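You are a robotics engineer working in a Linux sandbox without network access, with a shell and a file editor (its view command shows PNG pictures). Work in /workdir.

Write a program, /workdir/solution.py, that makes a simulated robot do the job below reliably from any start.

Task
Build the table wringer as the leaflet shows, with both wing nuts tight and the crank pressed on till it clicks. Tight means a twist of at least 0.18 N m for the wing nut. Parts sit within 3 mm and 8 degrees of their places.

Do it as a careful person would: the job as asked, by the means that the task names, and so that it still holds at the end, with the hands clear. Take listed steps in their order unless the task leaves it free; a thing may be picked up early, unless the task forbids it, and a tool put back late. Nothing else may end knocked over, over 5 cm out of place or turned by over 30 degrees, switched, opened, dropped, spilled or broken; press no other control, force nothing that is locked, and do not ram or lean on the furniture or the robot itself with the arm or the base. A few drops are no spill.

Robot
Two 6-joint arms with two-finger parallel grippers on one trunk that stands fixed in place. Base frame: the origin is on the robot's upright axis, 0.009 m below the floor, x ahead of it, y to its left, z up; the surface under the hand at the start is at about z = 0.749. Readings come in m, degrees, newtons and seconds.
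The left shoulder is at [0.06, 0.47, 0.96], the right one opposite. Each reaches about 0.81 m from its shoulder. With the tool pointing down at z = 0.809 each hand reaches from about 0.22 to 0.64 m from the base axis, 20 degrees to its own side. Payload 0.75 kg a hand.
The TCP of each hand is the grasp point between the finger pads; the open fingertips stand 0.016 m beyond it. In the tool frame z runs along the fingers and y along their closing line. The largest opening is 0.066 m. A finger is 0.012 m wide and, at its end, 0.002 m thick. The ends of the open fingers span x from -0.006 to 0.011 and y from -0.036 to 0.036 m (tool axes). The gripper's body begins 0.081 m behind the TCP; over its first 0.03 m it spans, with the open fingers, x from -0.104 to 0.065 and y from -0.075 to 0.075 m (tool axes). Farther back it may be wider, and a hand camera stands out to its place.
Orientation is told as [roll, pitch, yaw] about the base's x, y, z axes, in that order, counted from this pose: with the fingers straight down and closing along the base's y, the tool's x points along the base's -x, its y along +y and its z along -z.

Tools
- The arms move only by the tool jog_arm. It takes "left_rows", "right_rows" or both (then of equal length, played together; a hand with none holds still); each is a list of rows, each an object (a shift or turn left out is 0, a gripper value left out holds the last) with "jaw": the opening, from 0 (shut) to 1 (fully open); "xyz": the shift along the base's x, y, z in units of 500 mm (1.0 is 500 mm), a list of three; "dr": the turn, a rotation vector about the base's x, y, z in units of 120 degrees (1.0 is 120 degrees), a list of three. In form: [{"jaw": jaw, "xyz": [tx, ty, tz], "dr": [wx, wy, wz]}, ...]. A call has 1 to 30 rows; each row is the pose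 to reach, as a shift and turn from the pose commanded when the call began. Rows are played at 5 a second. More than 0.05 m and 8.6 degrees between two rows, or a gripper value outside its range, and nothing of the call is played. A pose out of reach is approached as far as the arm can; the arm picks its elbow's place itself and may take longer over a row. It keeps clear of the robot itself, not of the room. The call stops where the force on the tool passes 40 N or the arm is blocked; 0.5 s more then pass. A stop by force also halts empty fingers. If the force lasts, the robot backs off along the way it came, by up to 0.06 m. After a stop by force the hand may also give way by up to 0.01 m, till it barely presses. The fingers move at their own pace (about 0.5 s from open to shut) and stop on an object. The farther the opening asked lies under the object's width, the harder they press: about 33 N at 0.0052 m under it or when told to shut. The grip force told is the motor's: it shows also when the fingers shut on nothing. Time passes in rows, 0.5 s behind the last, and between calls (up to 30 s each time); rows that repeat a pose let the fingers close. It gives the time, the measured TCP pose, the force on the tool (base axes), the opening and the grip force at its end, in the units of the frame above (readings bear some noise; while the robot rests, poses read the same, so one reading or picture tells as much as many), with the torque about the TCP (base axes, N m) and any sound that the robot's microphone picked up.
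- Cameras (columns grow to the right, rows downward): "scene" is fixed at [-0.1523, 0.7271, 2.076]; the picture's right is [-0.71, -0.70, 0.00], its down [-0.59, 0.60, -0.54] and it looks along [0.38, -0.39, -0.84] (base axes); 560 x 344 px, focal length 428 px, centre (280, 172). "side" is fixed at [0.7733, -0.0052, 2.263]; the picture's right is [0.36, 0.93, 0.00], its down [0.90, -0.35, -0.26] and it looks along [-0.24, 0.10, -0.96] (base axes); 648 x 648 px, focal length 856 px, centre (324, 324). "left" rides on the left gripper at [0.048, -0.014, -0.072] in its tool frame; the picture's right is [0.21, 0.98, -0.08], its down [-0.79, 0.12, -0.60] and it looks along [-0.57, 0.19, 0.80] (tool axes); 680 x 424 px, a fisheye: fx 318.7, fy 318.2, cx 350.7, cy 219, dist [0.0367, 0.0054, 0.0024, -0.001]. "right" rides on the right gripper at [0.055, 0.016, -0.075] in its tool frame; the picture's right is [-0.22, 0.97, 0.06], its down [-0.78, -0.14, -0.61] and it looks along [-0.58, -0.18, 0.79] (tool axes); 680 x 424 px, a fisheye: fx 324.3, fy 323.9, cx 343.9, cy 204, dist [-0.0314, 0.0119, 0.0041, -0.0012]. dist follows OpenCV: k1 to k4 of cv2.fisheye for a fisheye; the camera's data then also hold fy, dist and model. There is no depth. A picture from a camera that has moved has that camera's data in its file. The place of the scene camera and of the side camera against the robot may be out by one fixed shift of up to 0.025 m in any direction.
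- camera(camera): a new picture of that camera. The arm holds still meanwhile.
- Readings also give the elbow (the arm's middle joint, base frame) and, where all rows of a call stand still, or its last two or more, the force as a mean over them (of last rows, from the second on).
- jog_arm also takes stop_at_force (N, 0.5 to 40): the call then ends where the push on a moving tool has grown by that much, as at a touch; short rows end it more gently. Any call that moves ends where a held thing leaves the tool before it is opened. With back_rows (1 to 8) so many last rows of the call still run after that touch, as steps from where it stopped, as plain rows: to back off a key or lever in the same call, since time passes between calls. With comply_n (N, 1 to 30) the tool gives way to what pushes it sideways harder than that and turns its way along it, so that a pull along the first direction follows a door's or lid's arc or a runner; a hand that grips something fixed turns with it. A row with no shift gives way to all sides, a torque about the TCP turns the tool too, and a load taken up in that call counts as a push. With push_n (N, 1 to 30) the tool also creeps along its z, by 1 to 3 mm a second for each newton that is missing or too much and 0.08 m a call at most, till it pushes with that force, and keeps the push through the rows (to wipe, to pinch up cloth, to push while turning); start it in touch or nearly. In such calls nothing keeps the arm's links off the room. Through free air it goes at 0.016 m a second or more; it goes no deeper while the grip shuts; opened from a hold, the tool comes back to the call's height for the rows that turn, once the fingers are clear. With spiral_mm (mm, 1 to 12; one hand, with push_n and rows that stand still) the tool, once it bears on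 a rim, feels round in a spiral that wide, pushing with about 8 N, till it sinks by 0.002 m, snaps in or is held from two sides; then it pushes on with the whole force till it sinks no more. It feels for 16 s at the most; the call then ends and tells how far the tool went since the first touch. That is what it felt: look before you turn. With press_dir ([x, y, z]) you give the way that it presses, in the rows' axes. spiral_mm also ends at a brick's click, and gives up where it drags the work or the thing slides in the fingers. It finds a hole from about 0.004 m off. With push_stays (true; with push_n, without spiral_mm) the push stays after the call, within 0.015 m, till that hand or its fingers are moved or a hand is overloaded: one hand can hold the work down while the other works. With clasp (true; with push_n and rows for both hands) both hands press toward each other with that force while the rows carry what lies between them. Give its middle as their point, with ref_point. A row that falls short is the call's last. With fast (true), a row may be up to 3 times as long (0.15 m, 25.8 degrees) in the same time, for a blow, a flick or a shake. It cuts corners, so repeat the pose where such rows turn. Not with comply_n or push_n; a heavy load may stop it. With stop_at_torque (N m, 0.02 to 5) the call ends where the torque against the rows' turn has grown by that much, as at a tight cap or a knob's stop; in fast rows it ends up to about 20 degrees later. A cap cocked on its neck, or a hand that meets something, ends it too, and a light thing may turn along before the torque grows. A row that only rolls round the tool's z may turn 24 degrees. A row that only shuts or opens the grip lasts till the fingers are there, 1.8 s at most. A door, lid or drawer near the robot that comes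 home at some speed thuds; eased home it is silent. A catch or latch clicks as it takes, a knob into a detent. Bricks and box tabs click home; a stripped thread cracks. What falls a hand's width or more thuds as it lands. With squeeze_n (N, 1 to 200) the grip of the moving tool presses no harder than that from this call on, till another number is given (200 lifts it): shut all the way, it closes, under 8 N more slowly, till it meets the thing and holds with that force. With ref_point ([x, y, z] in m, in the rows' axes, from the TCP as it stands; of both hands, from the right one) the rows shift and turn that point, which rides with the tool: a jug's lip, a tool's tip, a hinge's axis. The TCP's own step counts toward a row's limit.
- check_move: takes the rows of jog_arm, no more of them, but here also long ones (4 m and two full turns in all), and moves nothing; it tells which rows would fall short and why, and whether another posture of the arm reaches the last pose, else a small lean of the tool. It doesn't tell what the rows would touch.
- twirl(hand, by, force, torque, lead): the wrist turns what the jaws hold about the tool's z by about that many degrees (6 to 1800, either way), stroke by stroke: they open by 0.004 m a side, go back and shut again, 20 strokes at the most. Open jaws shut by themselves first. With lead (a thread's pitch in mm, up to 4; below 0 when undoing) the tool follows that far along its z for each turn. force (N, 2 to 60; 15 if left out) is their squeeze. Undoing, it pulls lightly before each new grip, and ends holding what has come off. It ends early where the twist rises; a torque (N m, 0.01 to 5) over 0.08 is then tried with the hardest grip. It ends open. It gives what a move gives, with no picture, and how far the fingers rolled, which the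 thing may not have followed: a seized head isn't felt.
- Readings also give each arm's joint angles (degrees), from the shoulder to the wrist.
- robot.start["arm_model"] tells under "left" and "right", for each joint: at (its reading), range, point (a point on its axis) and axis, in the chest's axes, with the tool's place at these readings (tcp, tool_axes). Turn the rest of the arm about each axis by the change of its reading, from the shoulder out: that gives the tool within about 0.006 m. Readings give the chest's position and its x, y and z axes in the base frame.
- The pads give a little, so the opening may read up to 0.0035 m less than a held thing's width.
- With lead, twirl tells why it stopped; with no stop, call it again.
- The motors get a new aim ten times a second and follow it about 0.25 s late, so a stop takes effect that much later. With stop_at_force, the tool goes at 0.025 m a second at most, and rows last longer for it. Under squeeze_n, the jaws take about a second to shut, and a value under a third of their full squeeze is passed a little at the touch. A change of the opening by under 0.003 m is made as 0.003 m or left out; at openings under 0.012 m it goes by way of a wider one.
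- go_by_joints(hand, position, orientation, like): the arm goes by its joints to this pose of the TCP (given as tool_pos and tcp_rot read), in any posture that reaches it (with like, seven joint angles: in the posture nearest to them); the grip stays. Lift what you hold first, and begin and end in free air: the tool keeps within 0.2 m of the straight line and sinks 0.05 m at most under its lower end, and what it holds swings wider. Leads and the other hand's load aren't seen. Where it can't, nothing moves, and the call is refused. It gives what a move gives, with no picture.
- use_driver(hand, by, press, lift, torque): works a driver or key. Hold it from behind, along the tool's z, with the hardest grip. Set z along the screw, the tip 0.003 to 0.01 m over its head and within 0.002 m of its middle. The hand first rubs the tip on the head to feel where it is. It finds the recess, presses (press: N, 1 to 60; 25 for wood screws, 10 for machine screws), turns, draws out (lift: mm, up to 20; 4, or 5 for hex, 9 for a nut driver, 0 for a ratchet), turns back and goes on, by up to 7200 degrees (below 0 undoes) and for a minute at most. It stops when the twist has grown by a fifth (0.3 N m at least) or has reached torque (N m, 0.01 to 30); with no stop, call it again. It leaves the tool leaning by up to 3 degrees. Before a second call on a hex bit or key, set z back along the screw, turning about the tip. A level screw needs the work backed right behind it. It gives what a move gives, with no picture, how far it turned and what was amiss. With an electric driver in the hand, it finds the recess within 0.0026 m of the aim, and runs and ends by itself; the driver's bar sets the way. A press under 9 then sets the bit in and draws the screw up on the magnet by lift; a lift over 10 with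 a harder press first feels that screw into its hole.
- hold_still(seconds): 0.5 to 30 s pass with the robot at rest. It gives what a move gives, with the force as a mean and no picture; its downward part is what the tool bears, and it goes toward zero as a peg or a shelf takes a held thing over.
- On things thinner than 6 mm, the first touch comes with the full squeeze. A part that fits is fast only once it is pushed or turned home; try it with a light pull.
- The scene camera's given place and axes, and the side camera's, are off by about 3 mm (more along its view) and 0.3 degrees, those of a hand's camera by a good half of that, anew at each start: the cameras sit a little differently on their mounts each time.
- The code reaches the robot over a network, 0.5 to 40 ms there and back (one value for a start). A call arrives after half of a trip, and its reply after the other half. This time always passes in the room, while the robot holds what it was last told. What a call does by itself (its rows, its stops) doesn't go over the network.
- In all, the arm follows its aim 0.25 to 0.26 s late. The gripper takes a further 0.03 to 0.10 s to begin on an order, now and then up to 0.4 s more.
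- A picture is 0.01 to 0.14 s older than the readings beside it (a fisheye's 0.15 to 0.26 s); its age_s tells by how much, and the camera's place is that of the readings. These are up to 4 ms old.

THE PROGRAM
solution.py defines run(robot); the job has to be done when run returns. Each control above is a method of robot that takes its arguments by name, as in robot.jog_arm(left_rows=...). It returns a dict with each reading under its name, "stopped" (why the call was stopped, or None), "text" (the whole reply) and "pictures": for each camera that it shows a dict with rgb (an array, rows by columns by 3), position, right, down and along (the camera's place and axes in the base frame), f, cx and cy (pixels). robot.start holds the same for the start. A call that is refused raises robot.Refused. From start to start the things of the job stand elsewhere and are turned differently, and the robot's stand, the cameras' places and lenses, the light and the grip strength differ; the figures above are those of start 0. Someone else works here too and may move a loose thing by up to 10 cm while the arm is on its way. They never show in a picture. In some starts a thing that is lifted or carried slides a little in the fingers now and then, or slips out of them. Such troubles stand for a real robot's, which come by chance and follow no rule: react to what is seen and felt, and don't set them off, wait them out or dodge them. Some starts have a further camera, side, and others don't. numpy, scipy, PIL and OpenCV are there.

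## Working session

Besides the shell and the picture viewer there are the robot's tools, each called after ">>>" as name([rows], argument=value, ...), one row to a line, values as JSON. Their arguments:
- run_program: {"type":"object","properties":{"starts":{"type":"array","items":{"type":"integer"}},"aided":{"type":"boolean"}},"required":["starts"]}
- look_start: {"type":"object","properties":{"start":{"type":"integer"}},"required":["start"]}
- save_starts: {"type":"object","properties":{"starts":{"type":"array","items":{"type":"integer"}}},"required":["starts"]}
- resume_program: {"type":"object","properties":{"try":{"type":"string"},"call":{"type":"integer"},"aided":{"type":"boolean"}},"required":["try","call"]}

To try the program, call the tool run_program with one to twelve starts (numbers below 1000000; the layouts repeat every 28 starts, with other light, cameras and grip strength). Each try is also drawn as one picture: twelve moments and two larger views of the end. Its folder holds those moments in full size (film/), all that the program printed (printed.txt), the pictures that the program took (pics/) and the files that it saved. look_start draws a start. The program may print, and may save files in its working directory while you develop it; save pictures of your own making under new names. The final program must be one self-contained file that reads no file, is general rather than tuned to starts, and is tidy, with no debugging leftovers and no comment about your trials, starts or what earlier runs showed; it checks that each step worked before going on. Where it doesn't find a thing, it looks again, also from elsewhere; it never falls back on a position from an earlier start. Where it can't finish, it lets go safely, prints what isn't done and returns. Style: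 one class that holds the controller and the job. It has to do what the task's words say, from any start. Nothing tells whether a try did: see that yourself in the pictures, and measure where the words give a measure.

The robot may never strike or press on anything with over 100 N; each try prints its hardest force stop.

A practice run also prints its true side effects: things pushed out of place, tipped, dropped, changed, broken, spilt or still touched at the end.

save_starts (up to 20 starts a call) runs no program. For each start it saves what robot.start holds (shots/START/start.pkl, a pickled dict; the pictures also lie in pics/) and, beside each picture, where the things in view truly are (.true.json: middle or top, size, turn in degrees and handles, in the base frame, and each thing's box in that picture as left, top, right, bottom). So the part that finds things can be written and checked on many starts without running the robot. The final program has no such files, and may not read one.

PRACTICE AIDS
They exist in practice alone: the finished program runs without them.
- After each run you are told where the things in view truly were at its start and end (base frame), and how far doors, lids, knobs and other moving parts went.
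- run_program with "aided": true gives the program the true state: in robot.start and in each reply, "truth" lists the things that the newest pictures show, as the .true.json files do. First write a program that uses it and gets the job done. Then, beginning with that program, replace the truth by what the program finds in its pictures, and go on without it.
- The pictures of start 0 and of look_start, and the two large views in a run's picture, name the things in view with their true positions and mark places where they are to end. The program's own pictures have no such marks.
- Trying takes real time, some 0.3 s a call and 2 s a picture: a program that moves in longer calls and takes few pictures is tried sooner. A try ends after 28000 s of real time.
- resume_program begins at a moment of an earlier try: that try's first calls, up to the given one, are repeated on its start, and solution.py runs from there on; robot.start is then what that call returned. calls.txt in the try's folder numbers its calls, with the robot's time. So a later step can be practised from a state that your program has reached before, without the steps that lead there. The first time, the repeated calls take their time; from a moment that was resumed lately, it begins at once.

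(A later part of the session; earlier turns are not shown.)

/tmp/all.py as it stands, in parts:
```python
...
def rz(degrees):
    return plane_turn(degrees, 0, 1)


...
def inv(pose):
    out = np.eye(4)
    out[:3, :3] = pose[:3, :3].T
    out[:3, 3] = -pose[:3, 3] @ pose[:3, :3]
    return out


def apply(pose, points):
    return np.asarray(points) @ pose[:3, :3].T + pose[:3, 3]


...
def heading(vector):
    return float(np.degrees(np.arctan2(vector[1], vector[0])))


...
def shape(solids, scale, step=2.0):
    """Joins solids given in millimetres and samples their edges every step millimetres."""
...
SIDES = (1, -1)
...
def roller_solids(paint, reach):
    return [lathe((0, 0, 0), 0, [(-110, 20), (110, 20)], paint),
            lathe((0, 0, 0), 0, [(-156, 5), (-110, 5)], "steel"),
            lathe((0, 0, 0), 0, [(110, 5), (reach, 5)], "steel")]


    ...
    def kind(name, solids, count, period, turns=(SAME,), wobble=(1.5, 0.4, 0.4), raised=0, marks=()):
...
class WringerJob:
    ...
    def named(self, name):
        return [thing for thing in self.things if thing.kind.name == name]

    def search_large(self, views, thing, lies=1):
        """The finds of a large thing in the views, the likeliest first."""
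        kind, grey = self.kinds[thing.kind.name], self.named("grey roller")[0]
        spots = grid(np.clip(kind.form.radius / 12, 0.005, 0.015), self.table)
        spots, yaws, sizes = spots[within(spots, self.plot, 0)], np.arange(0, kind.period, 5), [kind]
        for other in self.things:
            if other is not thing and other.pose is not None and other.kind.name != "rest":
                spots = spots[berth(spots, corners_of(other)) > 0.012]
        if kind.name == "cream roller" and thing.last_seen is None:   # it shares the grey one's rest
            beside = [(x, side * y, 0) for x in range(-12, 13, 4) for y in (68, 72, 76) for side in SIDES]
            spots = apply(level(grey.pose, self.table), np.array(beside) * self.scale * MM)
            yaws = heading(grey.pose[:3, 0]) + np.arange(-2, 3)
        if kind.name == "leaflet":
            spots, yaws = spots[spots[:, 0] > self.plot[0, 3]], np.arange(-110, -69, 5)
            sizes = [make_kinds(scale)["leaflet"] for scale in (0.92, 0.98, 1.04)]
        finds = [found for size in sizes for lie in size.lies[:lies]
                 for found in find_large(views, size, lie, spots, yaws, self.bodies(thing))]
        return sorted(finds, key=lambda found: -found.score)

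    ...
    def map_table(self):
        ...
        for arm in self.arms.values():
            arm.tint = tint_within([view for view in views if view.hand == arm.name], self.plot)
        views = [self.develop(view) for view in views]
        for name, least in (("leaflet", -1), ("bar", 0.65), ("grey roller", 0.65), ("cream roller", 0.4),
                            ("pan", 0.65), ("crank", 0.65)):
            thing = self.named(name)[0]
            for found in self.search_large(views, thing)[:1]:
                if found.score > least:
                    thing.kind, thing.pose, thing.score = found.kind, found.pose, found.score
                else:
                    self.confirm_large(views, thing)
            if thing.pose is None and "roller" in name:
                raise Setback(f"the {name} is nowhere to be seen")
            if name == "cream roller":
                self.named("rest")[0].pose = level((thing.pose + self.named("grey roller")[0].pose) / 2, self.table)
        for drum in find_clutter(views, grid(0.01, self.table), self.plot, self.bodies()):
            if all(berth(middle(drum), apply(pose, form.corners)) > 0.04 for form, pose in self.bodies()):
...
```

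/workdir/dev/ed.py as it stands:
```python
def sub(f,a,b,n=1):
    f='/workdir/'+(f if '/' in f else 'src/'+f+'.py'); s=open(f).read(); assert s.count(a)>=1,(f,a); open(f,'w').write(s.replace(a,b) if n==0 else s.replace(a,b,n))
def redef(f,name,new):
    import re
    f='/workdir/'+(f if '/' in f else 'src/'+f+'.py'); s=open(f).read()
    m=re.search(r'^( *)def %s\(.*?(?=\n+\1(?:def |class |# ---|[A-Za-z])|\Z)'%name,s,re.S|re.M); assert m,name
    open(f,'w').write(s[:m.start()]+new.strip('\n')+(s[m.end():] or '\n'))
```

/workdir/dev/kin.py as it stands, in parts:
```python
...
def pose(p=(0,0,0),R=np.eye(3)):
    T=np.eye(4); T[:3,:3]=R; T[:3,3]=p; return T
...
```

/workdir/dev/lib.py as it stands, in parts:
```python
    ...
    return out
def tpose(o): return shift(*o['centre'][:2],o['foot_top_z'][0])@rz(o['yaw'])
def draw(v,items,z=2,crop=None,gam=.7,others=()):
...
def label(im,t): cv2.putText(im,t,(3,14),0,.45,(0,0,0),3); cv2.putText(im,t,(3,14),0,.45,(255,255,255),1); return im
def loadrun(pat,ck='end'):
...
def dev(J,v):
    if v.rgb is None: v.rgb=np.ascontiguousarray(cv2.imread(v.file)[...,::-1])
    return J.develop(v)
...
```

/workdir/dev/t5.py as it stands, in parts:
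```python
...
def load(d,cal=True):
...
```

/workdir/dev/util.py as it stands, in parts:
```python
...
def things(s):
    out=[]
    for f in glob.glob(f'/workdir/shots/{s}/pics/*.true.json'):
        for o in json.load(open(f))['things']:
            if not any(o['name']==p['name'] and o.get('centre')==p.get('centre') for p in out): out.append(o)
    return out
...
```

```bash
cd /workdir/dev; ./lo 056_start18 314 520 "frame frame|lying" | cut -c1-150
```

```text
 0 0 == checkpoint find cpu 0
 314 570 seated beari s37 w19 n48 [0.3 0.4 0.1 -1 0.1 0.2] 
 314 570 SEAT beari [-0.4 0.3 0 0.3 -1.5 0.2] [-0.5 0.3 0.1] tilt 0 yaw 81.0 z [0.805, 0.827]
 314 570 == checkpoint crea1 cpu 174
 314 570 LEG cream left cost 0.2 at [338.3 320.8 765.6] tilt 16 seat
 319 579 grasp cream [0.2 0.3 -0.6 0.1 0.2 0.4] 
 322 582 load cream s43 w22 n83 [-0.3 0 -0.7 0 -0.1 0.1] dw -0.7
 324 589 load cream s37 w20 n82 [-0.1 0 0 0 0.2 0 ] dw -0.7
 324 589 lineup cream [-1.6 -2.2 8.3 0 0.9 -0.1] 
 326 590 load cream s40 w20 n79 [-0.1 -0.1 0 -0.1 -1.1 -0.1] dw -0.6
 326 590 lineup cream [-2 -0.2 -1.4 0 -1.2 0.2] 
 327 593 lower 89 cream [-1.8 1.3 10.6 0.8 -0.5 0 ] 
 329 594 load cream s30 w16 n84 [-0.2 -0.2 -0.4 -0.2 -8 -0.1] dw -0.6
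 329 594 lineup cream [-0.5 0.5 -3.7 0 -7.7 -0.1] 
 331 596 load cream s41 w16 n80 [-0.1 -0.2 -0.5 -0.2 -0.2 -0.1] dw -0.6
 331 596 lineup cream [-2.4 -0.6 0.1 0 -0.6 0.5] 
 334 598 load cream s38 w16 n85 [-0.1 0.4 0.9 0.4 -0.6 0.3] dw -0.6
 334 598 lineup cream [-2.3 0.6 -0.5 0 -1 -0.2] 
 335 601 lower 89 cream [-1.9 2 11.9 1 -0.2 -0.1] 
 337 603 load cream s42 w24 n68 [0 -0.1 0 0 -8.1 0.2] dw -0.6
 337 603 lineup cream [1.8 -1.1 -4 0 -8 -0.1] 
 340 606 load cream s43 w24 n58 [0 0 0.1 0 -0.1 0 ] dw -0.6
 340 606 lineup cream [1.9 0.2 1 0 -0.7 -0.6] 
 343 608 load cream s43 w24 n74 [0 0 0.1 0 0 0 ] dw -0.6
 343 608 lineup cream [1.7 0.4 1.2 0 -0.5 -0.7] 
 344 610 lower 89 cream [0.1 -0.5 1.3 0.7 -0.3 0.3] 
 345 612 STOP jog_arm stopped in row 8 (left hand): the force on the tool passed its limit at 59 N (the readings are from after the stop); the command
 345 612 lower -1 cream [-1 0.4 65 2.1 0 0.9] 
 347 614 load cream s24 w25 n60 [-8.4 -0.7 1.1 -0.5 -10.3 1.5] dw -0.6
 347 614 lineup cream [6.8 -1.8 -14.2 0 -10 -1.5] 
 349 616 load cream s30 w26 n62 [0.2 0.1 -1.2 0 -0.7 0.5] dw -0.6
 349 616 lineup cream [0.7 -0.3 4.1 0 -0.9 -0.3] 
 350 620 lower 89 cream [1.2 0.9 3.3 0.5 -0.3 -0.3] 
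 351 622 STOP jog_arm stopped in row 8 (left hand): the force on the tool passed its limit at 56 N (the readings are from after the stop); the command
 351 622 lower -1 cream [4.3 1 66.3 1.3 -2 -0.4] 
 353 623 load cream s41 w35 n49 [9.2 -0.4 0.1 0.6 -14.7 -2.4] dw -0.5
 353 623 lineup cream [-11.6 -3.3 -8.6 0 -13.8 2 ] 
 356 626 load cream s49 w36 n49 [-1.4 0.5 1.2 -0.3 -5.2 2.5] dw -0.5
 356 626 lineup cream [-1.8 0.7 -0.7 0 -5.4 -1.9] 
 358 628 load cream s51 w37 n50 [-0.1 0 0.1 0 -0.2 0 ] dw -0.5
 358 628 lineup cream [0.2 -0.8 1.9 0 -0.4 -0.6] 
 359 631 lower 89 cream [0.2 4.5 27.4 0.5 -1.6 -2.2] 
 361 633 load cream s50 w36 n49 [-0.1 0 0.2 -0.1 -0.3 0.2] dw -0.5
 361 633 lineup cream [0.2 0.3 4.7 0 -0.5 -0.4] 
 362 636 lower 89 cream [0.4 5.8 27.8 0.5 -1.7 -2.1] 
 364 637 load cream s49 w36 n50 [-0.1 0 0.1 0 0.7 0 ] dw -0.5
 364 637 lineup cream [-0.8 -1.3 4.6 0 0.4 -0.1] 
 365 640 lower 89 cream [-1.2 4.8 25.7 -0.3 -1.6 -2 ] 
 367 642 load cream s50 w36 n50 [-0.1 0 0.1 0 -0.6 0 ] dw -0.5
 367 642 lineup cream [2.4 0.3 1.1 0 -1 -0.7] 
 370 644 load cream s50 w37 n50 [0 0 0 0 -0.5 0 ] dw -0.5
 370 644 lineup cream [2 0.1 1.6 0 -0.8 -0.7] 
 373 646 load cream s51 w37 n50 [0 0 0 0 0 -0.] dw -0.5
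 373 646 lineup cream [2 0.5 1.1 0 -0.9 -0.8] 
 374 649 lower 89 cream [2.1 4.4 27.4 0.9 -2 -2 ] 
 375 650 SETBACK it does not go in [fit_part>advance>insert]
 378 656 STOP jog_arm stopped in row 17 (left hand): the arm was blocked (hand on something outside); the commanded pose is now the measured one
 380 659 STOP jog_arm stopped in row 6 (left hand): the arm was blocked; the commanded pose is now the measured one
 391 672 LEG cream left cost 0.6 at [456.4 526.3 763.2] tilt 14 seat
 397 679 grasp cream [1.2 0.1 -0.6 0 -0.3 0.1] 
 400 682 load cream s44 w29 n75 [-0.1 0.1 -0.3 0.1 0.1 -0.2] dw -0.6
 402 687 load cream s47 w29 n76 [0 0 0.2 0 -0.1 0 ] dw -0.6
 402 687 lineup cream [1.6 -2.8 9.3 0 0.1 -0.2] 
 404 688 load cream s50 w30 n74 [-0.3 0 0 0 0.1 0 ] dw -0.6
 404 688 lineup cream [0.3 -0.4 0.2 0 -0.1 -0.3] 
 405 692 lower 89 cream [0.4 0.8 0.2 0 -0.1 0.2] 
 406 694 lower -1 cream [2.3 -0.3 1 -0.6 -0.1 0.2] 
 410 698 seated cream s49 w28 n171 [0.4 -2.8 1.1 -0.1 0 -0.1] 
 410 698 SEAT cream [2.8 0.8 1.2 0 -0.2 -0.1] [3.3 0.6 0.8] tilt 90 yaw 171.0 z [0.804, 0.853]
 412 701 seated cream s51 w51 n47 [-0.1 -2.6 -0.1 0.2 0 -0.1] 
 412 701 SEAT cream [3 0.8 1.4 0 -0.3 0 ] [3.3 0.6 0.8] tilt 90 yaw 171.0 z [0.804, 0.853]
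 418 708 grasp cream [0.6 -0.3 0.3 0 -0.1 -0.2] 
 428 719 seated cream s48 w35 n183 [-0.9 -2.9 0.6 0.1 0 -0.2] 
 428 719 SEAT cream [1 0.4 1.1 0 -0.1 -0.1] [1.3 0.3 0.8] tilt 90 yaw 171.0 z [0.804, 0.853]
 430 722 seated cream s52 w52 n47 [-1.2 -2.9 0.3 -0.1 0 -0.1] 
 430 722 SEAT cream [1.2 0.4 1.4 0 -0.3 0 ] [1.3 0.3 0.8] tilt 90 yaw 171.0 z [0.804, 0.853]
 430 722 == checkpoint grey1 cpu 188
 430 722 LEG grey left cost 0.2 at [242.1 329.9 765 ] tilt 28 seat
 436 732 grasp grey [-0.1 0.2 0 0 0.1 0.1] 
 439 734 load grey s48 w26 n79 [0.1 0.2 -0.8 0.1 0.2 -0.1] dw -0.5
 441 741 load grey s58 w29 n86 [-0.5 -0.2 2.3 -0.1 0.1 0 ] dw -0.6
 441 741 lineup grey [-1 -6 4.7 0 0.1 0 ] 
 444 744 load grey s56 w29 n83 [0.1 0 -0.1 0 0.1 0 ] dw -0.6
 444 744 lineup grey [0.8 0.4 0.7 0 0 -0.6] 
 445 746 lower 47 grey [0 -0.2 0.8 0 0 -0.1] 
 446 748 STOP jog_arm stopped in row 6 (left hand): the force on the tool passed its limit at 47 N (the readings are from after the stop); the command
 446 748 lower -1 grey [0.7 -4.2 15.1 -0.7 0.1 -1.2] 
 448 750 load grey s62 w37 n73 [0 0.2 -5.8 0.1 7.2 0.1] dw -1.4
 448 750 lineup grey [-3.3 4 9.4 0 -7.3 1.1] 
 451 753 load grey s57 w34 n72 [-0.1 -0.1 -0.2 -0.1 0.1 -0.1] dw -1.4
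 451 753 lineup grey [-0.9 0 2.7 0 -0.3 0.2] 
 452 756 lower 47 grey [0.8 0.3 1.6 0.5 0 0.2] 
 453 758 lower -1 grey [3.4 -0.9 2.9 0.4 -0.2 0 ] 
 458 763 seated grey s45 w36 n168 [-0.2 -5.4 0.2 0 0 -0.1] 
 458 763 SEAT grey [5.3 0.7 0.2 0 0 -0.1] [5.9 1 1 ] tilt 90 yaw 171.0 z [0.846, 0.896]
 460 765 seated grey s54 w54 n75 [-0.5 -6.2 0.4 0.5 -0.1 -0.3] 
 460 765 SEAT grey [5.9 0.8 1.2 0 -0.5 0 ] [5.9 1 1 ] tilt 90 yaw 171.0 z [0.846, 0.896]
 466 772 grasp grey [0.4 0.3 -0.5 -0.1 -0.1 0.1] 
 476 783 seated grey s43 w37 n177 [-0.4 -0.6 0.7 0.4 -0.1 0 ] 
 476 783 SEAT grey [-1.3 0.9 0 0 0.2 0.1] [-1.2 0.8 1 ] tilt 90 yaw 171.0 z [0.846, 0.896]
 478 786 seated grey s52 w53 n80 [-1 -1.6 1.4 0.5 -0.1 -0.4] 
 478 786 SEAT grey [0.1 0.6 0.6 0 0.4 -0.2] [-1.2 0.8 1 ] tilt 90 yaw 171.0 z [0.846, 0.896]
 478 786 == checkpoint bras1 cpu 193
 478 786 LEG brass left cost 0.8 at [230.1 -49.3 766.2] tilt 15 seat
 484 798 grasp brass [-1.9 0.6 -6 0.5 0.1 -0.2] 
 487 800 load brass s33 w33 n217 [-2.1 0.2 -0.6 -0.3 -4.6 0.2] dw 0.2
 489 806 load brass s34 w27 n186 [1.4 -0.2 -0.4 -0.2 3.8 -1.3] dw 0.2
 489 806 lineup brass [0.7 -5.2 14.3 -4.2 0 1.5] 
 492 809 load brass s32 w25 n183 [0 0 0 0 1 0.1] dw 0.2
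 492 809 lineup brass [0.7 0 -0.4 -1 -0.2 -0.1] 
 493 812 lower 49 brass [0.5 1.2 6 0.3 0 -0.2] 
 495 813 load brass s30 w22 n193 [0 0 -0.1 0 -0.8 -0.1] dw 0.2
 495 813 lineup brass [1.1 -0.5 1.7 1 0 -0.3] 
 496 816 lower 49 brass [-0.7 0.7 3.9 0.5 -0.2 0.1] 
 497 818 lower -1 brass [0.4 1 4 0.4 -0.1 0.2] 
 501 821 seated brass s33 w30 n109 [0.2 -0.9 -1.3 0 -0.3 0.3] 
 501 821 SEAT brass [0.9 0.6 -1.5 0.4 0 0.4] [0.3 0.7 -2 ] tilt 1 yaw 81.0 z [0.873, 0.923]
 501 821 == checkpoint bras-1 cpu 198
 501 821 LEG brass right cost 5.7 at [270.6 -128.5 766 ] tilt 15 [310.6 -17.8 741.3]
 508 833 grasp brass [-1.2 -0.3 -0.8 -0.2 0.3 0.2] 
 511 836 load brass s44 w43 n174 [0.5 -0.2 -1 -0.4 -0.8 -0.3] dw -0.0
 513 839 load brass s42 w40 n173 [-0.5 -0.1 0.7 -0.1 0.3 0.3] dw 0.2
 515 842 down brass [-1.5 -0.8 0.7 -0.2 0.3 -0.2] 
 517 844 LEG brass left cost 0.5 at [310.6 -17.8 765.9] tilt 15 seat
The wringer is built.
```

```bash
cd /workdir/dev; ./tl 056_start18 316 318 326 343 347 358
```

```text
(no output)
```

View /tmp/t.jpg

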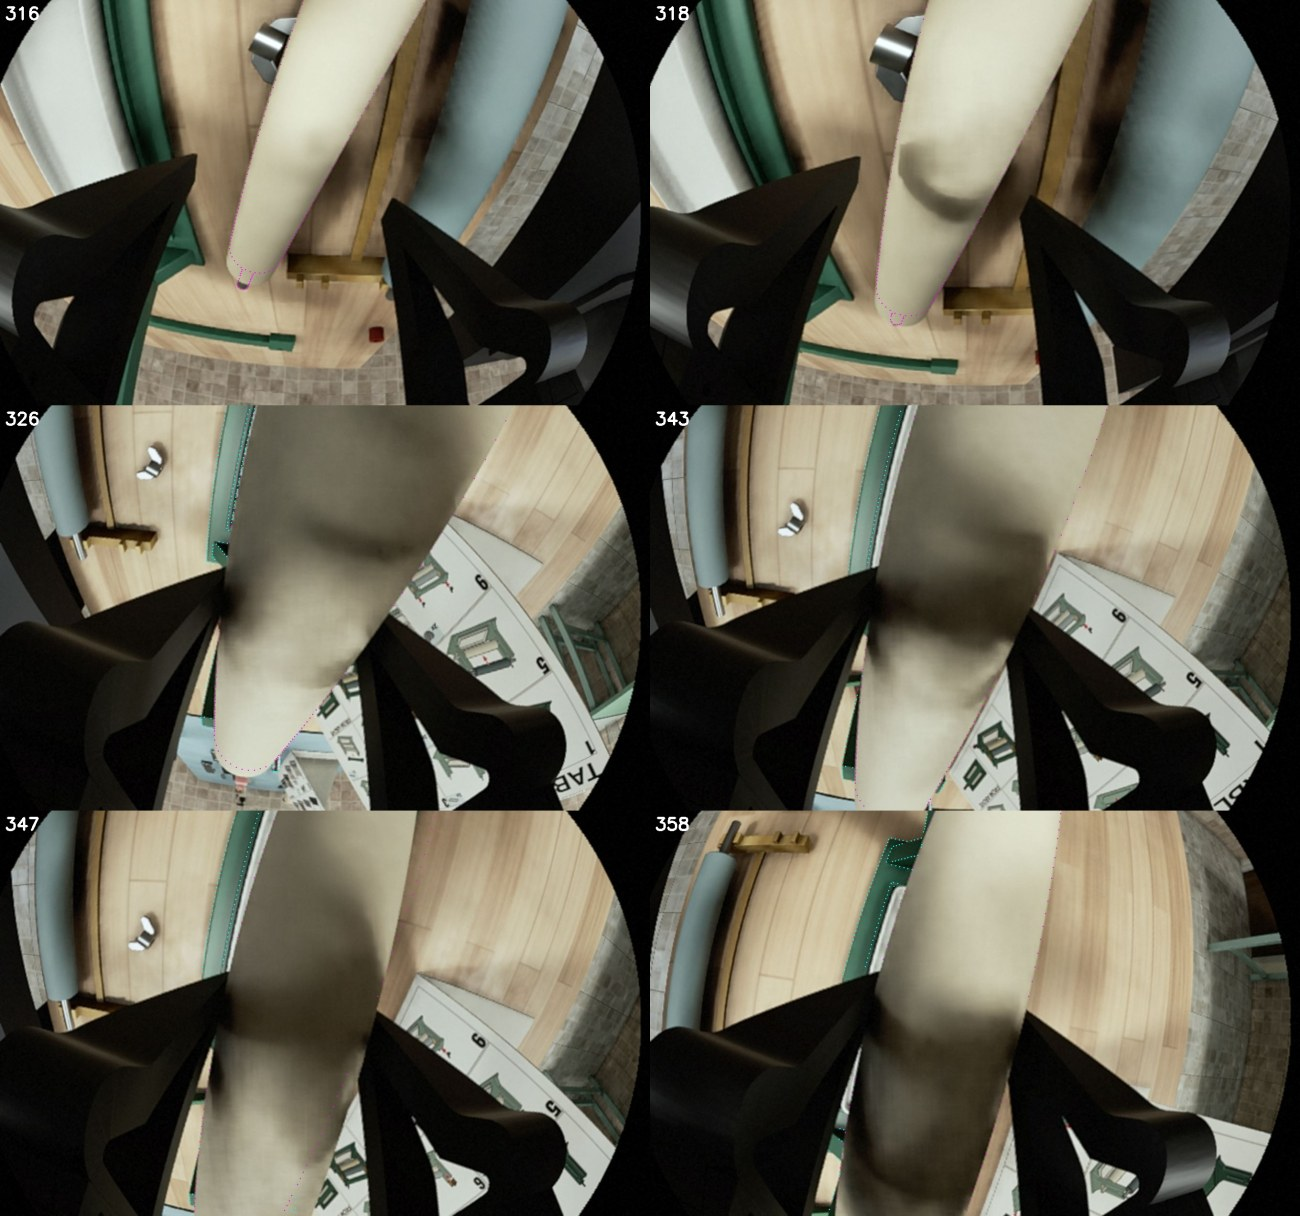

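```bash
cd /workdir/dev; cat > q4.py <<'E'
from lib import *
for d in sorted(glob.glob('../runs/05[456]*'))+sorted(glob.glob('../runs/043*')):
    try: V,seen=pickle.load(open(d+'/views.pkl','rb'))
    except Exception: continue
    out=[]
    for name,tn in (('cream roller','cream'),('grey roller','grey top')):
        first=[v for v in V if v.load==name]
        if not first: continue
        i=[k for k,v in enumerate(V) if v is first[0]][0]
        T=[o for n,x in seen if n<=V[i-1].n for o in x if tn in o['name']][-1]
        F=[o for n,x in seen if n<=V[i-1].n for o in x if 'frame' in o['name']][-1]
        k=max(F['size'])/.31
        for v in (V[i-2],V[i-1],V[i]):
            P=dict(v.things)[name]
            if P is None: continue
            c=apply(P,[.012*k*(tn=='cream'),0,0]); out.append('%5.1f'%((c-T['centre'])@P[:3,0]*1e3))
        out.append('|')
    print(d[8:],*out)
E
python q4.py
```

```text
054_start10
054_start12
054_start15   2.6   4.7   4.8 |  -0.3   0.2   0.1 |
054_start16
054_start28   1.4  -5.1  -5.5 |  -0.2   3.0   3.4 |
054_start33   0.9   1.4   1.2 |  -0.0  -3.0  -1.9 |
054_start35  -1.0  -0.6  -0.4 |  -0.5   0.1   0.5 |
054_start37
054_start7   0.0   1.0   1.0 |   0.2  -2.0  -1.9 |
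055_start10  17.6   6.4   6.3 |  -8.3   1.7   2.6 |
055_start12  -0.3  -3.8  -4.2 |   0.7   1.7   1.8 |
055_start15   1.2   2.1   1.6 |  -1.0   0.0   0.1 |
055_start16
055_start33  -0.1   0.4   0.5 |   1.0  -2.4  -1.4 |
055_start37  -4.2  -2.5  -2.6 |   2.8   3.5   3.6 |
055_start7  -1.6  -0.7  -0.9 |  -0.4  -0.6  -0.3 |
056_start12  -0.6  -3.8  -3.8 |   0.8  -0.1   0.2 |
056_start16
056_start18  -2.0  -0.5  -0.3 |  -2.9  -0.1  -0.6 |
056_start22  -0.7  -2.8  -3.4 |   1.2   2.3   2.4 |
056_start3  -3.0  -3.9  -4.4 |   2.4   3.1   2.6 |
056_start5   0.2  -1.1  -1.4 |   0.3   1.7   1.6 |
056_start9  -4.6  -3.1  -3.5 |   3.3   3.7   4.3 |
043_start0  -0.9  -3.9  -4.4 |   1.1   3.3   3.2 |
043_start10   4.0  -4.0  -4.0 |
043_start15   2.6  -0.1  -0.2 |  -1.9  -0.2  -0.3 |
043_start28  -1.2  -7.2  -7.3 |   1.0   3.6   4.0 |
043_start33   2.3  -4.7  -4.9 |   0.1  -3.4  -2.3 |
043_start35  -1.1   1.3   1.3 |   0.1  -1.5  -1.1 |
043_start37
043_start7   0.4   1.5   0.9 |   0.1  -2.0  -1.9 |
```

```bash
cd /workdir/dev; cat > q5.py <<'E'
from lib import *
import json
seenL=set()
for d in sorted(glob.glob('../shots/*'),key=lambda s:int(s.split('/')[-1])):
    L=[o for f in glob.glob(d+'/pics/*.true.json') for o in (lambda j:j if isinstance(j,list) else j.get('things',j.get('truth')))(json.load(open(f)))]
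    g=lambda n:[o for o in L if n in o['name']]
    if not(g('cream') and g('grey top')): continue
    c,r=g('cream')[0],g('grey top')[0]; k=max(r['size'])/.312
    X=rz(c['yaw'])[:3]; print(d[9:],'%.2f'%k,c['yaw'],r['yaw'],(np.subtract(c['centre'],r['centre'])@X[:,:3]*1e3/k).round(1),end=' ; ')
E
python q5.py; ls ../runs | wc -l; ls -d ../runs/*/ck_plac* | wc -l; du -sh ../runs; df -h /workdir | tail -1
```

```text
0 1.00 -11.0 178.0 [72.8 -1.2  0. ] ; 1 1.03 -30.0 174.0 [77.6  9.9 -2.9] ; 2 0.94 -1.0 179.0 [ 71.6 -11.5   0. ] ; 3 1.08 -178.0 -2.0 [-62.6  17.1   0. ] ; 4 1.03 -7.0 173.0 [ 71.7 -11.7   0. ] ; 5 0.93 -1.0 179.0 [ 72.1 -12.7   0. ] ; 6 1.04 178.0 -2.0 [-71.8  12.9   0. ] ; 7 0.94 -4.0 176.0 [ 71.5 -12.1   0. ] ; 8 0.94 3.0 3.0 [-72.9  12.4   0. ] ; 9 1.07 5.0 -175.0 [ 71.1 -12.8   0. ] ; 10 1.01 -16.0 -16.0 [ 71.8 -12.5   0. ] ; 11 1.04 -9.0 176.0 [62.4  1.1  0. ] ; 12 1.00 3.0 -177.0 [ 71.7 -11.8   0. ] ; 13 1.04 -4.0 -6.0 [-74.6 -10.   -2.9] ; 14 1.08 18.0 -175.0 [ 64.9 -66.8  -3.7] ; 15 0.93 3.0 -177.0 [ 72.6 -12.4   0. ] ; 16 1.05 -16.0 164.0 [ 72.9 -12.7   0. ] ; 17 0.95 -4.0 176.0 [ 71.9 -13.    0. ] ; 18 1.07 -32.0 175.0 [79.2 38.5 -2.8] ; 19 0.98 8.0 8.0 [-72.3  11.2   0. ] ; 20 0.94 -7.0 177.0 [83.2  3.8  0. ] ; 21 0.98 175.0 -5.0 [ 72.6 -11.    0. ] ; 22 0.99 -17.0 162.0 [90.9 -6.1  0. ] ; 23 1.04 -3.0 177.0 [ 72.  -11.7   0. ] ; 24 1.07 -7.0 173.0 [ 72.2 -12.8   0. ] ; 25 0.95 4.0 4.0 [-70.7  12.3   0. ] ; 26 1.06 12.0 8.0 [-59.7   5.    0. ] ; 27 0.99 -17.0 -177.0 [78.6  2.8 -3. ] ; 28 1.00 -11.0 178.0 [72.8 -1.2  0. ] ; 29 1.03 -30.0 174.0 [77.1 10.7 -2.9] ; 30 0.94 -1.0 179.0 [ 71.6 -11.5   0. ] ; 31 1.08 -178.0 -2.0 [-62.6  17.1   0. ] ; 32 1.03 -7.0 173.0 [ 71.7 -11.7   0. ] ; 33 0.93 -1.0 179.0 [ 72.1 -12.7   0. ] ; 34 1.04 178.0 -2.0 [-71.8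  12.9   0. ] ; 35 0.94 -4.0 176.0 [ 71.5 -12.1   0. ] ; 36 0.94 3.0 3.0 [-72.9  12.4   0. ] ; 37 1.07 5.0 -175.0 [ 71.1 -12.8   0. ] ; 38 1.01 -16.0 -16.0 [ 71.8 -12.5   0. ] ; 39 1.04 -9.0 176.0 [62.4  1.1  0. ] ; 124
31
5.6G	../runs
/dev/vda        252G  7.4G   74G  10% /
```

```bash
cd /workdir/dev; cat > q6.py <<'E'
from lib import *
for d in sorted(glob.glob('../runs/*/ck_plac*'))[int(sys.argv[1])::2]:
    d=d.split('/')[2]
    try: J,V,seen=loadrun(d,'plac')
    except Exception as e: continue
    if not hasattr(J,'plot'): continue
    views=[dev(J,v) for v in V[:14]]
    c,g=J.named('cream roller')[0],J.named('grey roller')[0]; old=c.pose
    for t in J.things:
        t.last_seen=None
        if t.kind.name not in('frame','leaflet','bar','grey roller'): t.pose=None
    F=J.search_large(views,c)
    T=[o for n,x in seen for o in x if 'grey top' in o['name']]
    print(d,'old',apply(inv(g.pose),old[:3,3])*1e3,'new',[(apply(inv(g.pose),f.pose[:3,3]).round(4)*1e3,round(f.score,2)) for f in F[:1]],'grey err %.1f'%((g.pose[:3,3]-T[0]['centre'])@g.pose[:3,0]*1e3) if T else '',flush=True)
E
python - <<'E'
from ed import *
sub('h_look','''        if kind.name == "cream roller" and thing.last_seen is None:   # it shares the grey one's rest
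            beside = [(x, side * y, 0) for x in range(-12, 13, 4) for y in (68, 72, 76) for side in SIDES]''','''        if kind.name == "cream roller":   # its long end is told apart later
            sizes = [Record(**{**vars(kind), "form": shape(roller_solids("cream", 156), self.scale, 4)})]
        if kind.name == "cream roller" and thing.last_seen is None:   # it shares the grey one's rest
            beside = [(0, side * y, 0) for y in range(60, 97, 4) for side in SIDES]''')
sub('h_look','''                    thing.kind, thing.pose, thing.score = found.kind, found.pose, found.score''','''                    thing.kind, thing.pose = (found if name == "leaflet" else thing).kind, found.pose''')
E
(python q6.py 0 > o0.txt 2>&1 & python q6.py 1 > o1.txt 2>&1; wait); sort o0.txt o1.txt | sed 's/  */ /g; s/array//; s/np.float64//'
```

```text
 ~~~^^^^^^
 print(d,'old',apply(inv(g.pose),old[:3,3])*1e3,'new',[(apply(inv(g.pose),f.pose[:3,3]).round(4)*1e3,round(f.score,2)) for f in F[:1]],'grey err %.1f'%((g.pose[:3,3]-T[0]['centre'])@g.pose[:3,0]*1e3) if T else '',flush=True)
 File "/workdir/dev/q6.py", line 14, in <module>
043_start0 old [ -0.65 -72.59 -0.8 ] new [(([ -0.7, -72.5, -0.9]), (0.92))] grey err 1.1
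043_start10 old [ -1.48 -73.86 -3.48] new [(([ -0.6, -73.6, -2.3]), (1.15))] grey err 5.1
043_start15 old [ 0.89 -67.61 1.07] new [(([ 0.8, -67.9, 0.6]), (1.22))] grey err -2.0
043_start28 old [ -0.58 -72.81 -1.02] new [(([ -0.3, -72.8, -1.4]), (0.78))] grey err 1.0
043_start33 old [ -2.74 -67.29 4.81] new [(([ -2.6, -67.3, 4.1]), (1.15))] grey err 0.0
043_start35 old [ 0.32 -68.07 0.4 ] new [(([ -0.6, -68.2, 0.4]), (1.3))] grey err 0.9
043_start37 old [ 0.57 -78.15 -3.1 ] new [(([ 0.2, -77.9, -0. ]), (0.63))] grey err 3.3
043_start7 old [ -1.29 -67.86 -0.88] new [(([ 0.8, -67.8, 0.2]), (1.08))] grey err 1.1
054_start10 old [ -0.47 -73.53 -1.94] new [(([ -0.5, -73.5, -2. ]), (1.12))] grey err 4.8
054_start12 old [ -1.25 -72.5 0.95] new [(([ -1.3, -72.6, 1. ]), (1.03))] grey err 1.0
054_start15 old [ 0.95 -67.59 1.14] new [(([ 0.9, -67.8, 0.7]), (1.21))] grey err -2.1
054_start28 old [ -1.21 -72.59 1.3 ] new [(([ -1.6, -72.5, 1.2]), (0.81))] grey err -0.2
054_start35 old [ 1.03 -67.82 0.22] new [(([ 0.2, -68. , 0.1]), (1.3))] grey err 0.3
054_start7 old [ 0.31 -67.26 0.2 ] new [(([ 0.3, -67.3, 0.1]), (1.08))] grey err 0.9
055_start12 old [ -0.92 -72.15 -0.21] new [(([ -0.8, -72.1, -0.1]), (1.06))] grey err 0.8
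055_start16 old [ -5.12 -78.82 -1.2 ] new [(([ -4.9, -78.9, -1.6]), (0.68))] grey err 1.9
055_start37 old [ 0.24 -77.95 0.66] new [(([ 0.2, -77.9, 0.8]), (0.64))] grey err 2.8
056_start12 old [ -0.73 -72.3 0.18] new [(([ -0.7, -72.3, 0.3]), (1.07))] grey err 0.9
056_start18 old [-12.51 -93.54 0.47] new [(([ 10.1, -100.2, -2.4]), (0.73))] grey err -1.9
056_start3 old [ 0.03 -68.04 -1.68] new [(([ 0. , -68. , -1.4]), (1.3))] grey err 2.4
056_start9 old [ -0.01 -78. -0.32] new [(([ -0. , -78. , -0.2]), (1.07))] grey err 3.4
Traceback (most recent call last):
TypeError: 'NoneType' object is not subscriptable
```

```bash
cd /workdir/dev; cat > q7.py <<'E'
from lib import *
import json
ims=[]
for s in (1,13,14,18,27,20,22,11):
    f='../shots/%d/pics/000_scene'%s
    if os.path.exists('../shots/%d/pics/000_side.png'%s): f=f.replace('scene','side')
    j=json.load(open(f+'.true.json')); j=j if isinstance(j,list) else j.get('things',j.get('truth'))
    o=[o for o in j if 'cream' in o['name'] or 'grey top' in o['name']]
    for a in o: print(s,a['name'][:5],a['centre'],a['yaw'],a['tilt'],a['size'],a['foot_top_z'])
    b=[v for k,v in o[0].items() if 'box' in k][0]; im=cv2.imread(f+'.png'); w=130 if 'scene' in f else 260
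    ims.append(label(cv2.resize(cv2.getRectSubPix(im,(w,w),((b[0]+b[2])/2,(b[1]+b[3])/2)),(330,330),interpolation=cv2.INTER_CUBIC),str(s)))
cv2.imwrite('/tmp/t.jpg',np.vstack([np.hstack(ims[:4]),np.hstack(ims[4:])]))
J,V,seen=loadrun('056_start18','plac')
for n,x in seen:
    if n<330:
        o=[(a['name'][:5],a['centre'],a['yaw']) for a in x if 'cream' in a['name'] or 'grey top' in a['name']]
        if o and n%40<3 or 314<n<320: print(n,o)
print([(t.kind.name,t.pose[:3,3],heading(t.pose[:3,0])) for t in J.things if 'roller' in t.kind.name])
E
python q7.py
```

```text
1 cream [0.4, 0.098, 0.767] -30.0 89 [0.041, 0.041, 0.344] [0.74, 0.795]
1 grey  [0.326, 0.129, 0.77] 174.0 90 [0.041, 0.041, 0.32] [0.746, 0.795]
13 cream [0.305, 0.369, 0.772] -4.0 88 [0.042, 0.042, 0.349] [0.744, 0.8]
13 grey  [0.383, 0.374, 0.775] -6.0 90 [0.042, 0.042, 0.324] [0.751, 0.8]
14 cream [0.406, 0.134, 0.759] 18.0 91 [0.043, 0.043, 0.363] [0.731, 0.788]
14 grey  [0.317, 0.181, 0.763] -175.0 90 [0.043, 0.043, 0.337] [0.738, 0.788]
18 cream [0.345, 0.321, 0.765] -32.0 89 [0.043, 0.043, 0.361] [0.737, 0.793]
18 grey  [0.251, 0.331, 0.768] 175.0 90 [0.043, 0.043, 0.335] [0.743, 0.794]
27 cream [0.405, -0.023, 0.765] -17.0 89 [0.039, 0.039, 0.331] [0.738, 0.792]
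27 grey  [0.33, -0.003, 0.768] -177.0 90 [0.039, 0.039, 0.308] [0.745, 0.791]
20 cream [0.481, 0.07, 0.761] -7.0 90 [0.038, 0.038, 0.315] [0.739, 0.783]
20 grey  [0.403, 0.076, 0.761] 177.0 90 [0.038, 0.038, 0.293] [0.739, 0.783]
22 cream [0.346, 0.103, 0.763] -17.0 90 [0.039, 0.039, 0.331] [0.74, 0.787]
22 grey  [0.262, 0.135, 0.763] 162.0 90 [0.039, 0.039, 0.308] [0.74, 0.787]
11 cream [0.36, 0.01, 0.759] -9.0 90 [0.041, 0.041, 0.348] [0.734, 0.783]
11 grey  [0.296, 0.019, 0.759] 176.0 90 [0.041, 0.041, 0.323] [0.734, 0.783]
0 [('cream', [0.345, 0.321, 0.765], -32.0), ('grey ', [0.251, 0.331, 0.768], 175.0)]
1 [('cream', [0.345, 0.321, 0.765], -32.0), ('grey ', [0.251, 0.331, 0.768], 175.0)]
2 [('cream', [0.345, 0.321, 0.765], -32.0), ('grey ', [0.251, 0.331, 0.768], 175.0)]
40 [('cream', [0.345, 0.321, 0.765], -32.0), ('grey ', [0.251, 0.331, 0.768], 175.0)]
41 [('cream', [0.345, 0.321, 0.765], -32.0), ('grey ', [0.251, 0.331, 0.768], 175.0)]
42 [('cream', [0.345, 0.321, 0.765], -32.0), ('grey ', [0.251, 0.331, 0.768], 175.0)]
80 [('cream', [0.345, 0.321, 0.765], -32.0), ('grey ', [0.251, 0.331, 0.768], 175.0)]
81 [('cream', [0.345, 0.321, 0.765], -32.0), ('grey ', [0.251, 0.331, 0.768], 175.0)]
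82 [('cream', [0.345, 0.321, 0.765], -32.0), ('grey ', [0.251, 0.331, 0.768], 175.0)]
120 [('cream', [0.344, 0.321, 0.765], -33.0), ('grey ', [0.251, 0.331, 0.768], 175.0)]
121 [('cream', [0.344, 0.321, 0.765], -33.0), ('grey ', [0.251, 0.331, 0.768], 175.0)]
122 [('cream', [0.344, 0.321, 0.765], -33.0), ('grey ', [0.251, 0.331, 0.768], 175.0)]
160 [('cream', [0.344, 0.321, 0.765], -33.0), ('grey ', [0.251, 0.331, 0.768], 175.0)]
161 [('cream', [0.344, 0.321, 0.765], -33.0), ('grey ', [0.251, 0.331, 0.768], 175.0)]
162 [('cream', [0.344, 0.321, 0.765], -33.0), ('grey ', [0.251, 0.331, 0.768], 175.0)]
200 [('cream', [0.344, 0.321, 0.765], -33.0), ('grey ', [0.251, 0.331, 0.768], 175.0)]
201 [('cream', [0.344, 0.321, 0.765], -33.0), ('grey ', [0.251, 0.331, 0.768], 175.0)]
202 [('cream', [0.344, 0.321, 0.765], -33.0), ('grey ', [0.251, 0.331, 0.768], 175.0)]
240 [('cream', [0.344, 0.321, 0.765], -33.0), ('grey ', [0.251, 0.331, 0.768], 175.0)]
241 [('cream', [0.344, 0.321, 0.765], -33.0), ('grey ', [0.251, 0.331, 0.768], 175.0)]
242 [('cream', [0.344, 0.321, 0.765], -33.0), ('grey ', [0.251, 0.331, 0.768], 175.0)]
280 [('cream', [0.344, 0.321, 0.765], -33.0), ('grey ', [0.251, 0.331, 0.768], 175.0)]
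281 [('cream', [0.344, 0.321, 0.765], -33.0), ('grey ', [0.251, 0.331, 0.768], 175.0)]
282 [('cream', [0.344, 0.321, 0.765], -33.0), ('grey ', [0.251, 0.331, 0.768], 175.0)]
315 [('cream', [0.344, 0.321, 0.765], -33.0), ('grey ', [0.251, 0.331, 0.768], 175.0)]
316 [('cream', [0.344, 0.321, 0.765], -33.0), ('grey ', [0.251, 0.331, 0.768], 175.0)]
317 [('cream', [0.344, 0.321, 0.765], -33.0), ('grey ', [0.251, 0.331, 0.768], 175.0)]
318 [('cream', [0.344, 0.321, 0.765], -33.0), ('grey ', [0.251, 0.331, 0.768], 175.0)]
319 [('cream', [0.344, 0.321, 0.765], -33.0), ('grey ', [0.251, 0.331, 0.768], 175.0)]
320 [('cream', [0.344, 0.321, 0.765], -32.0), ('grey ', [0.251, 0.331, 0.768], 175.0)]
321 [('cream', [0.342, 0.321, 0.804], -36.0), ('grey ', [0.251, 0.331, 0.768], 175.0)]
322 [('cream', [0.342, 0.321, 0.804], -37.0), ('grey ', [0.251, 0.331, 0.768], 175.0)]
[('grey roller', array([0.24, 0.33, 0.77]), 84.60852782712436), ('cream roller', array([0.33, 0.31, 0.77]), 70.87919837324972)]
```

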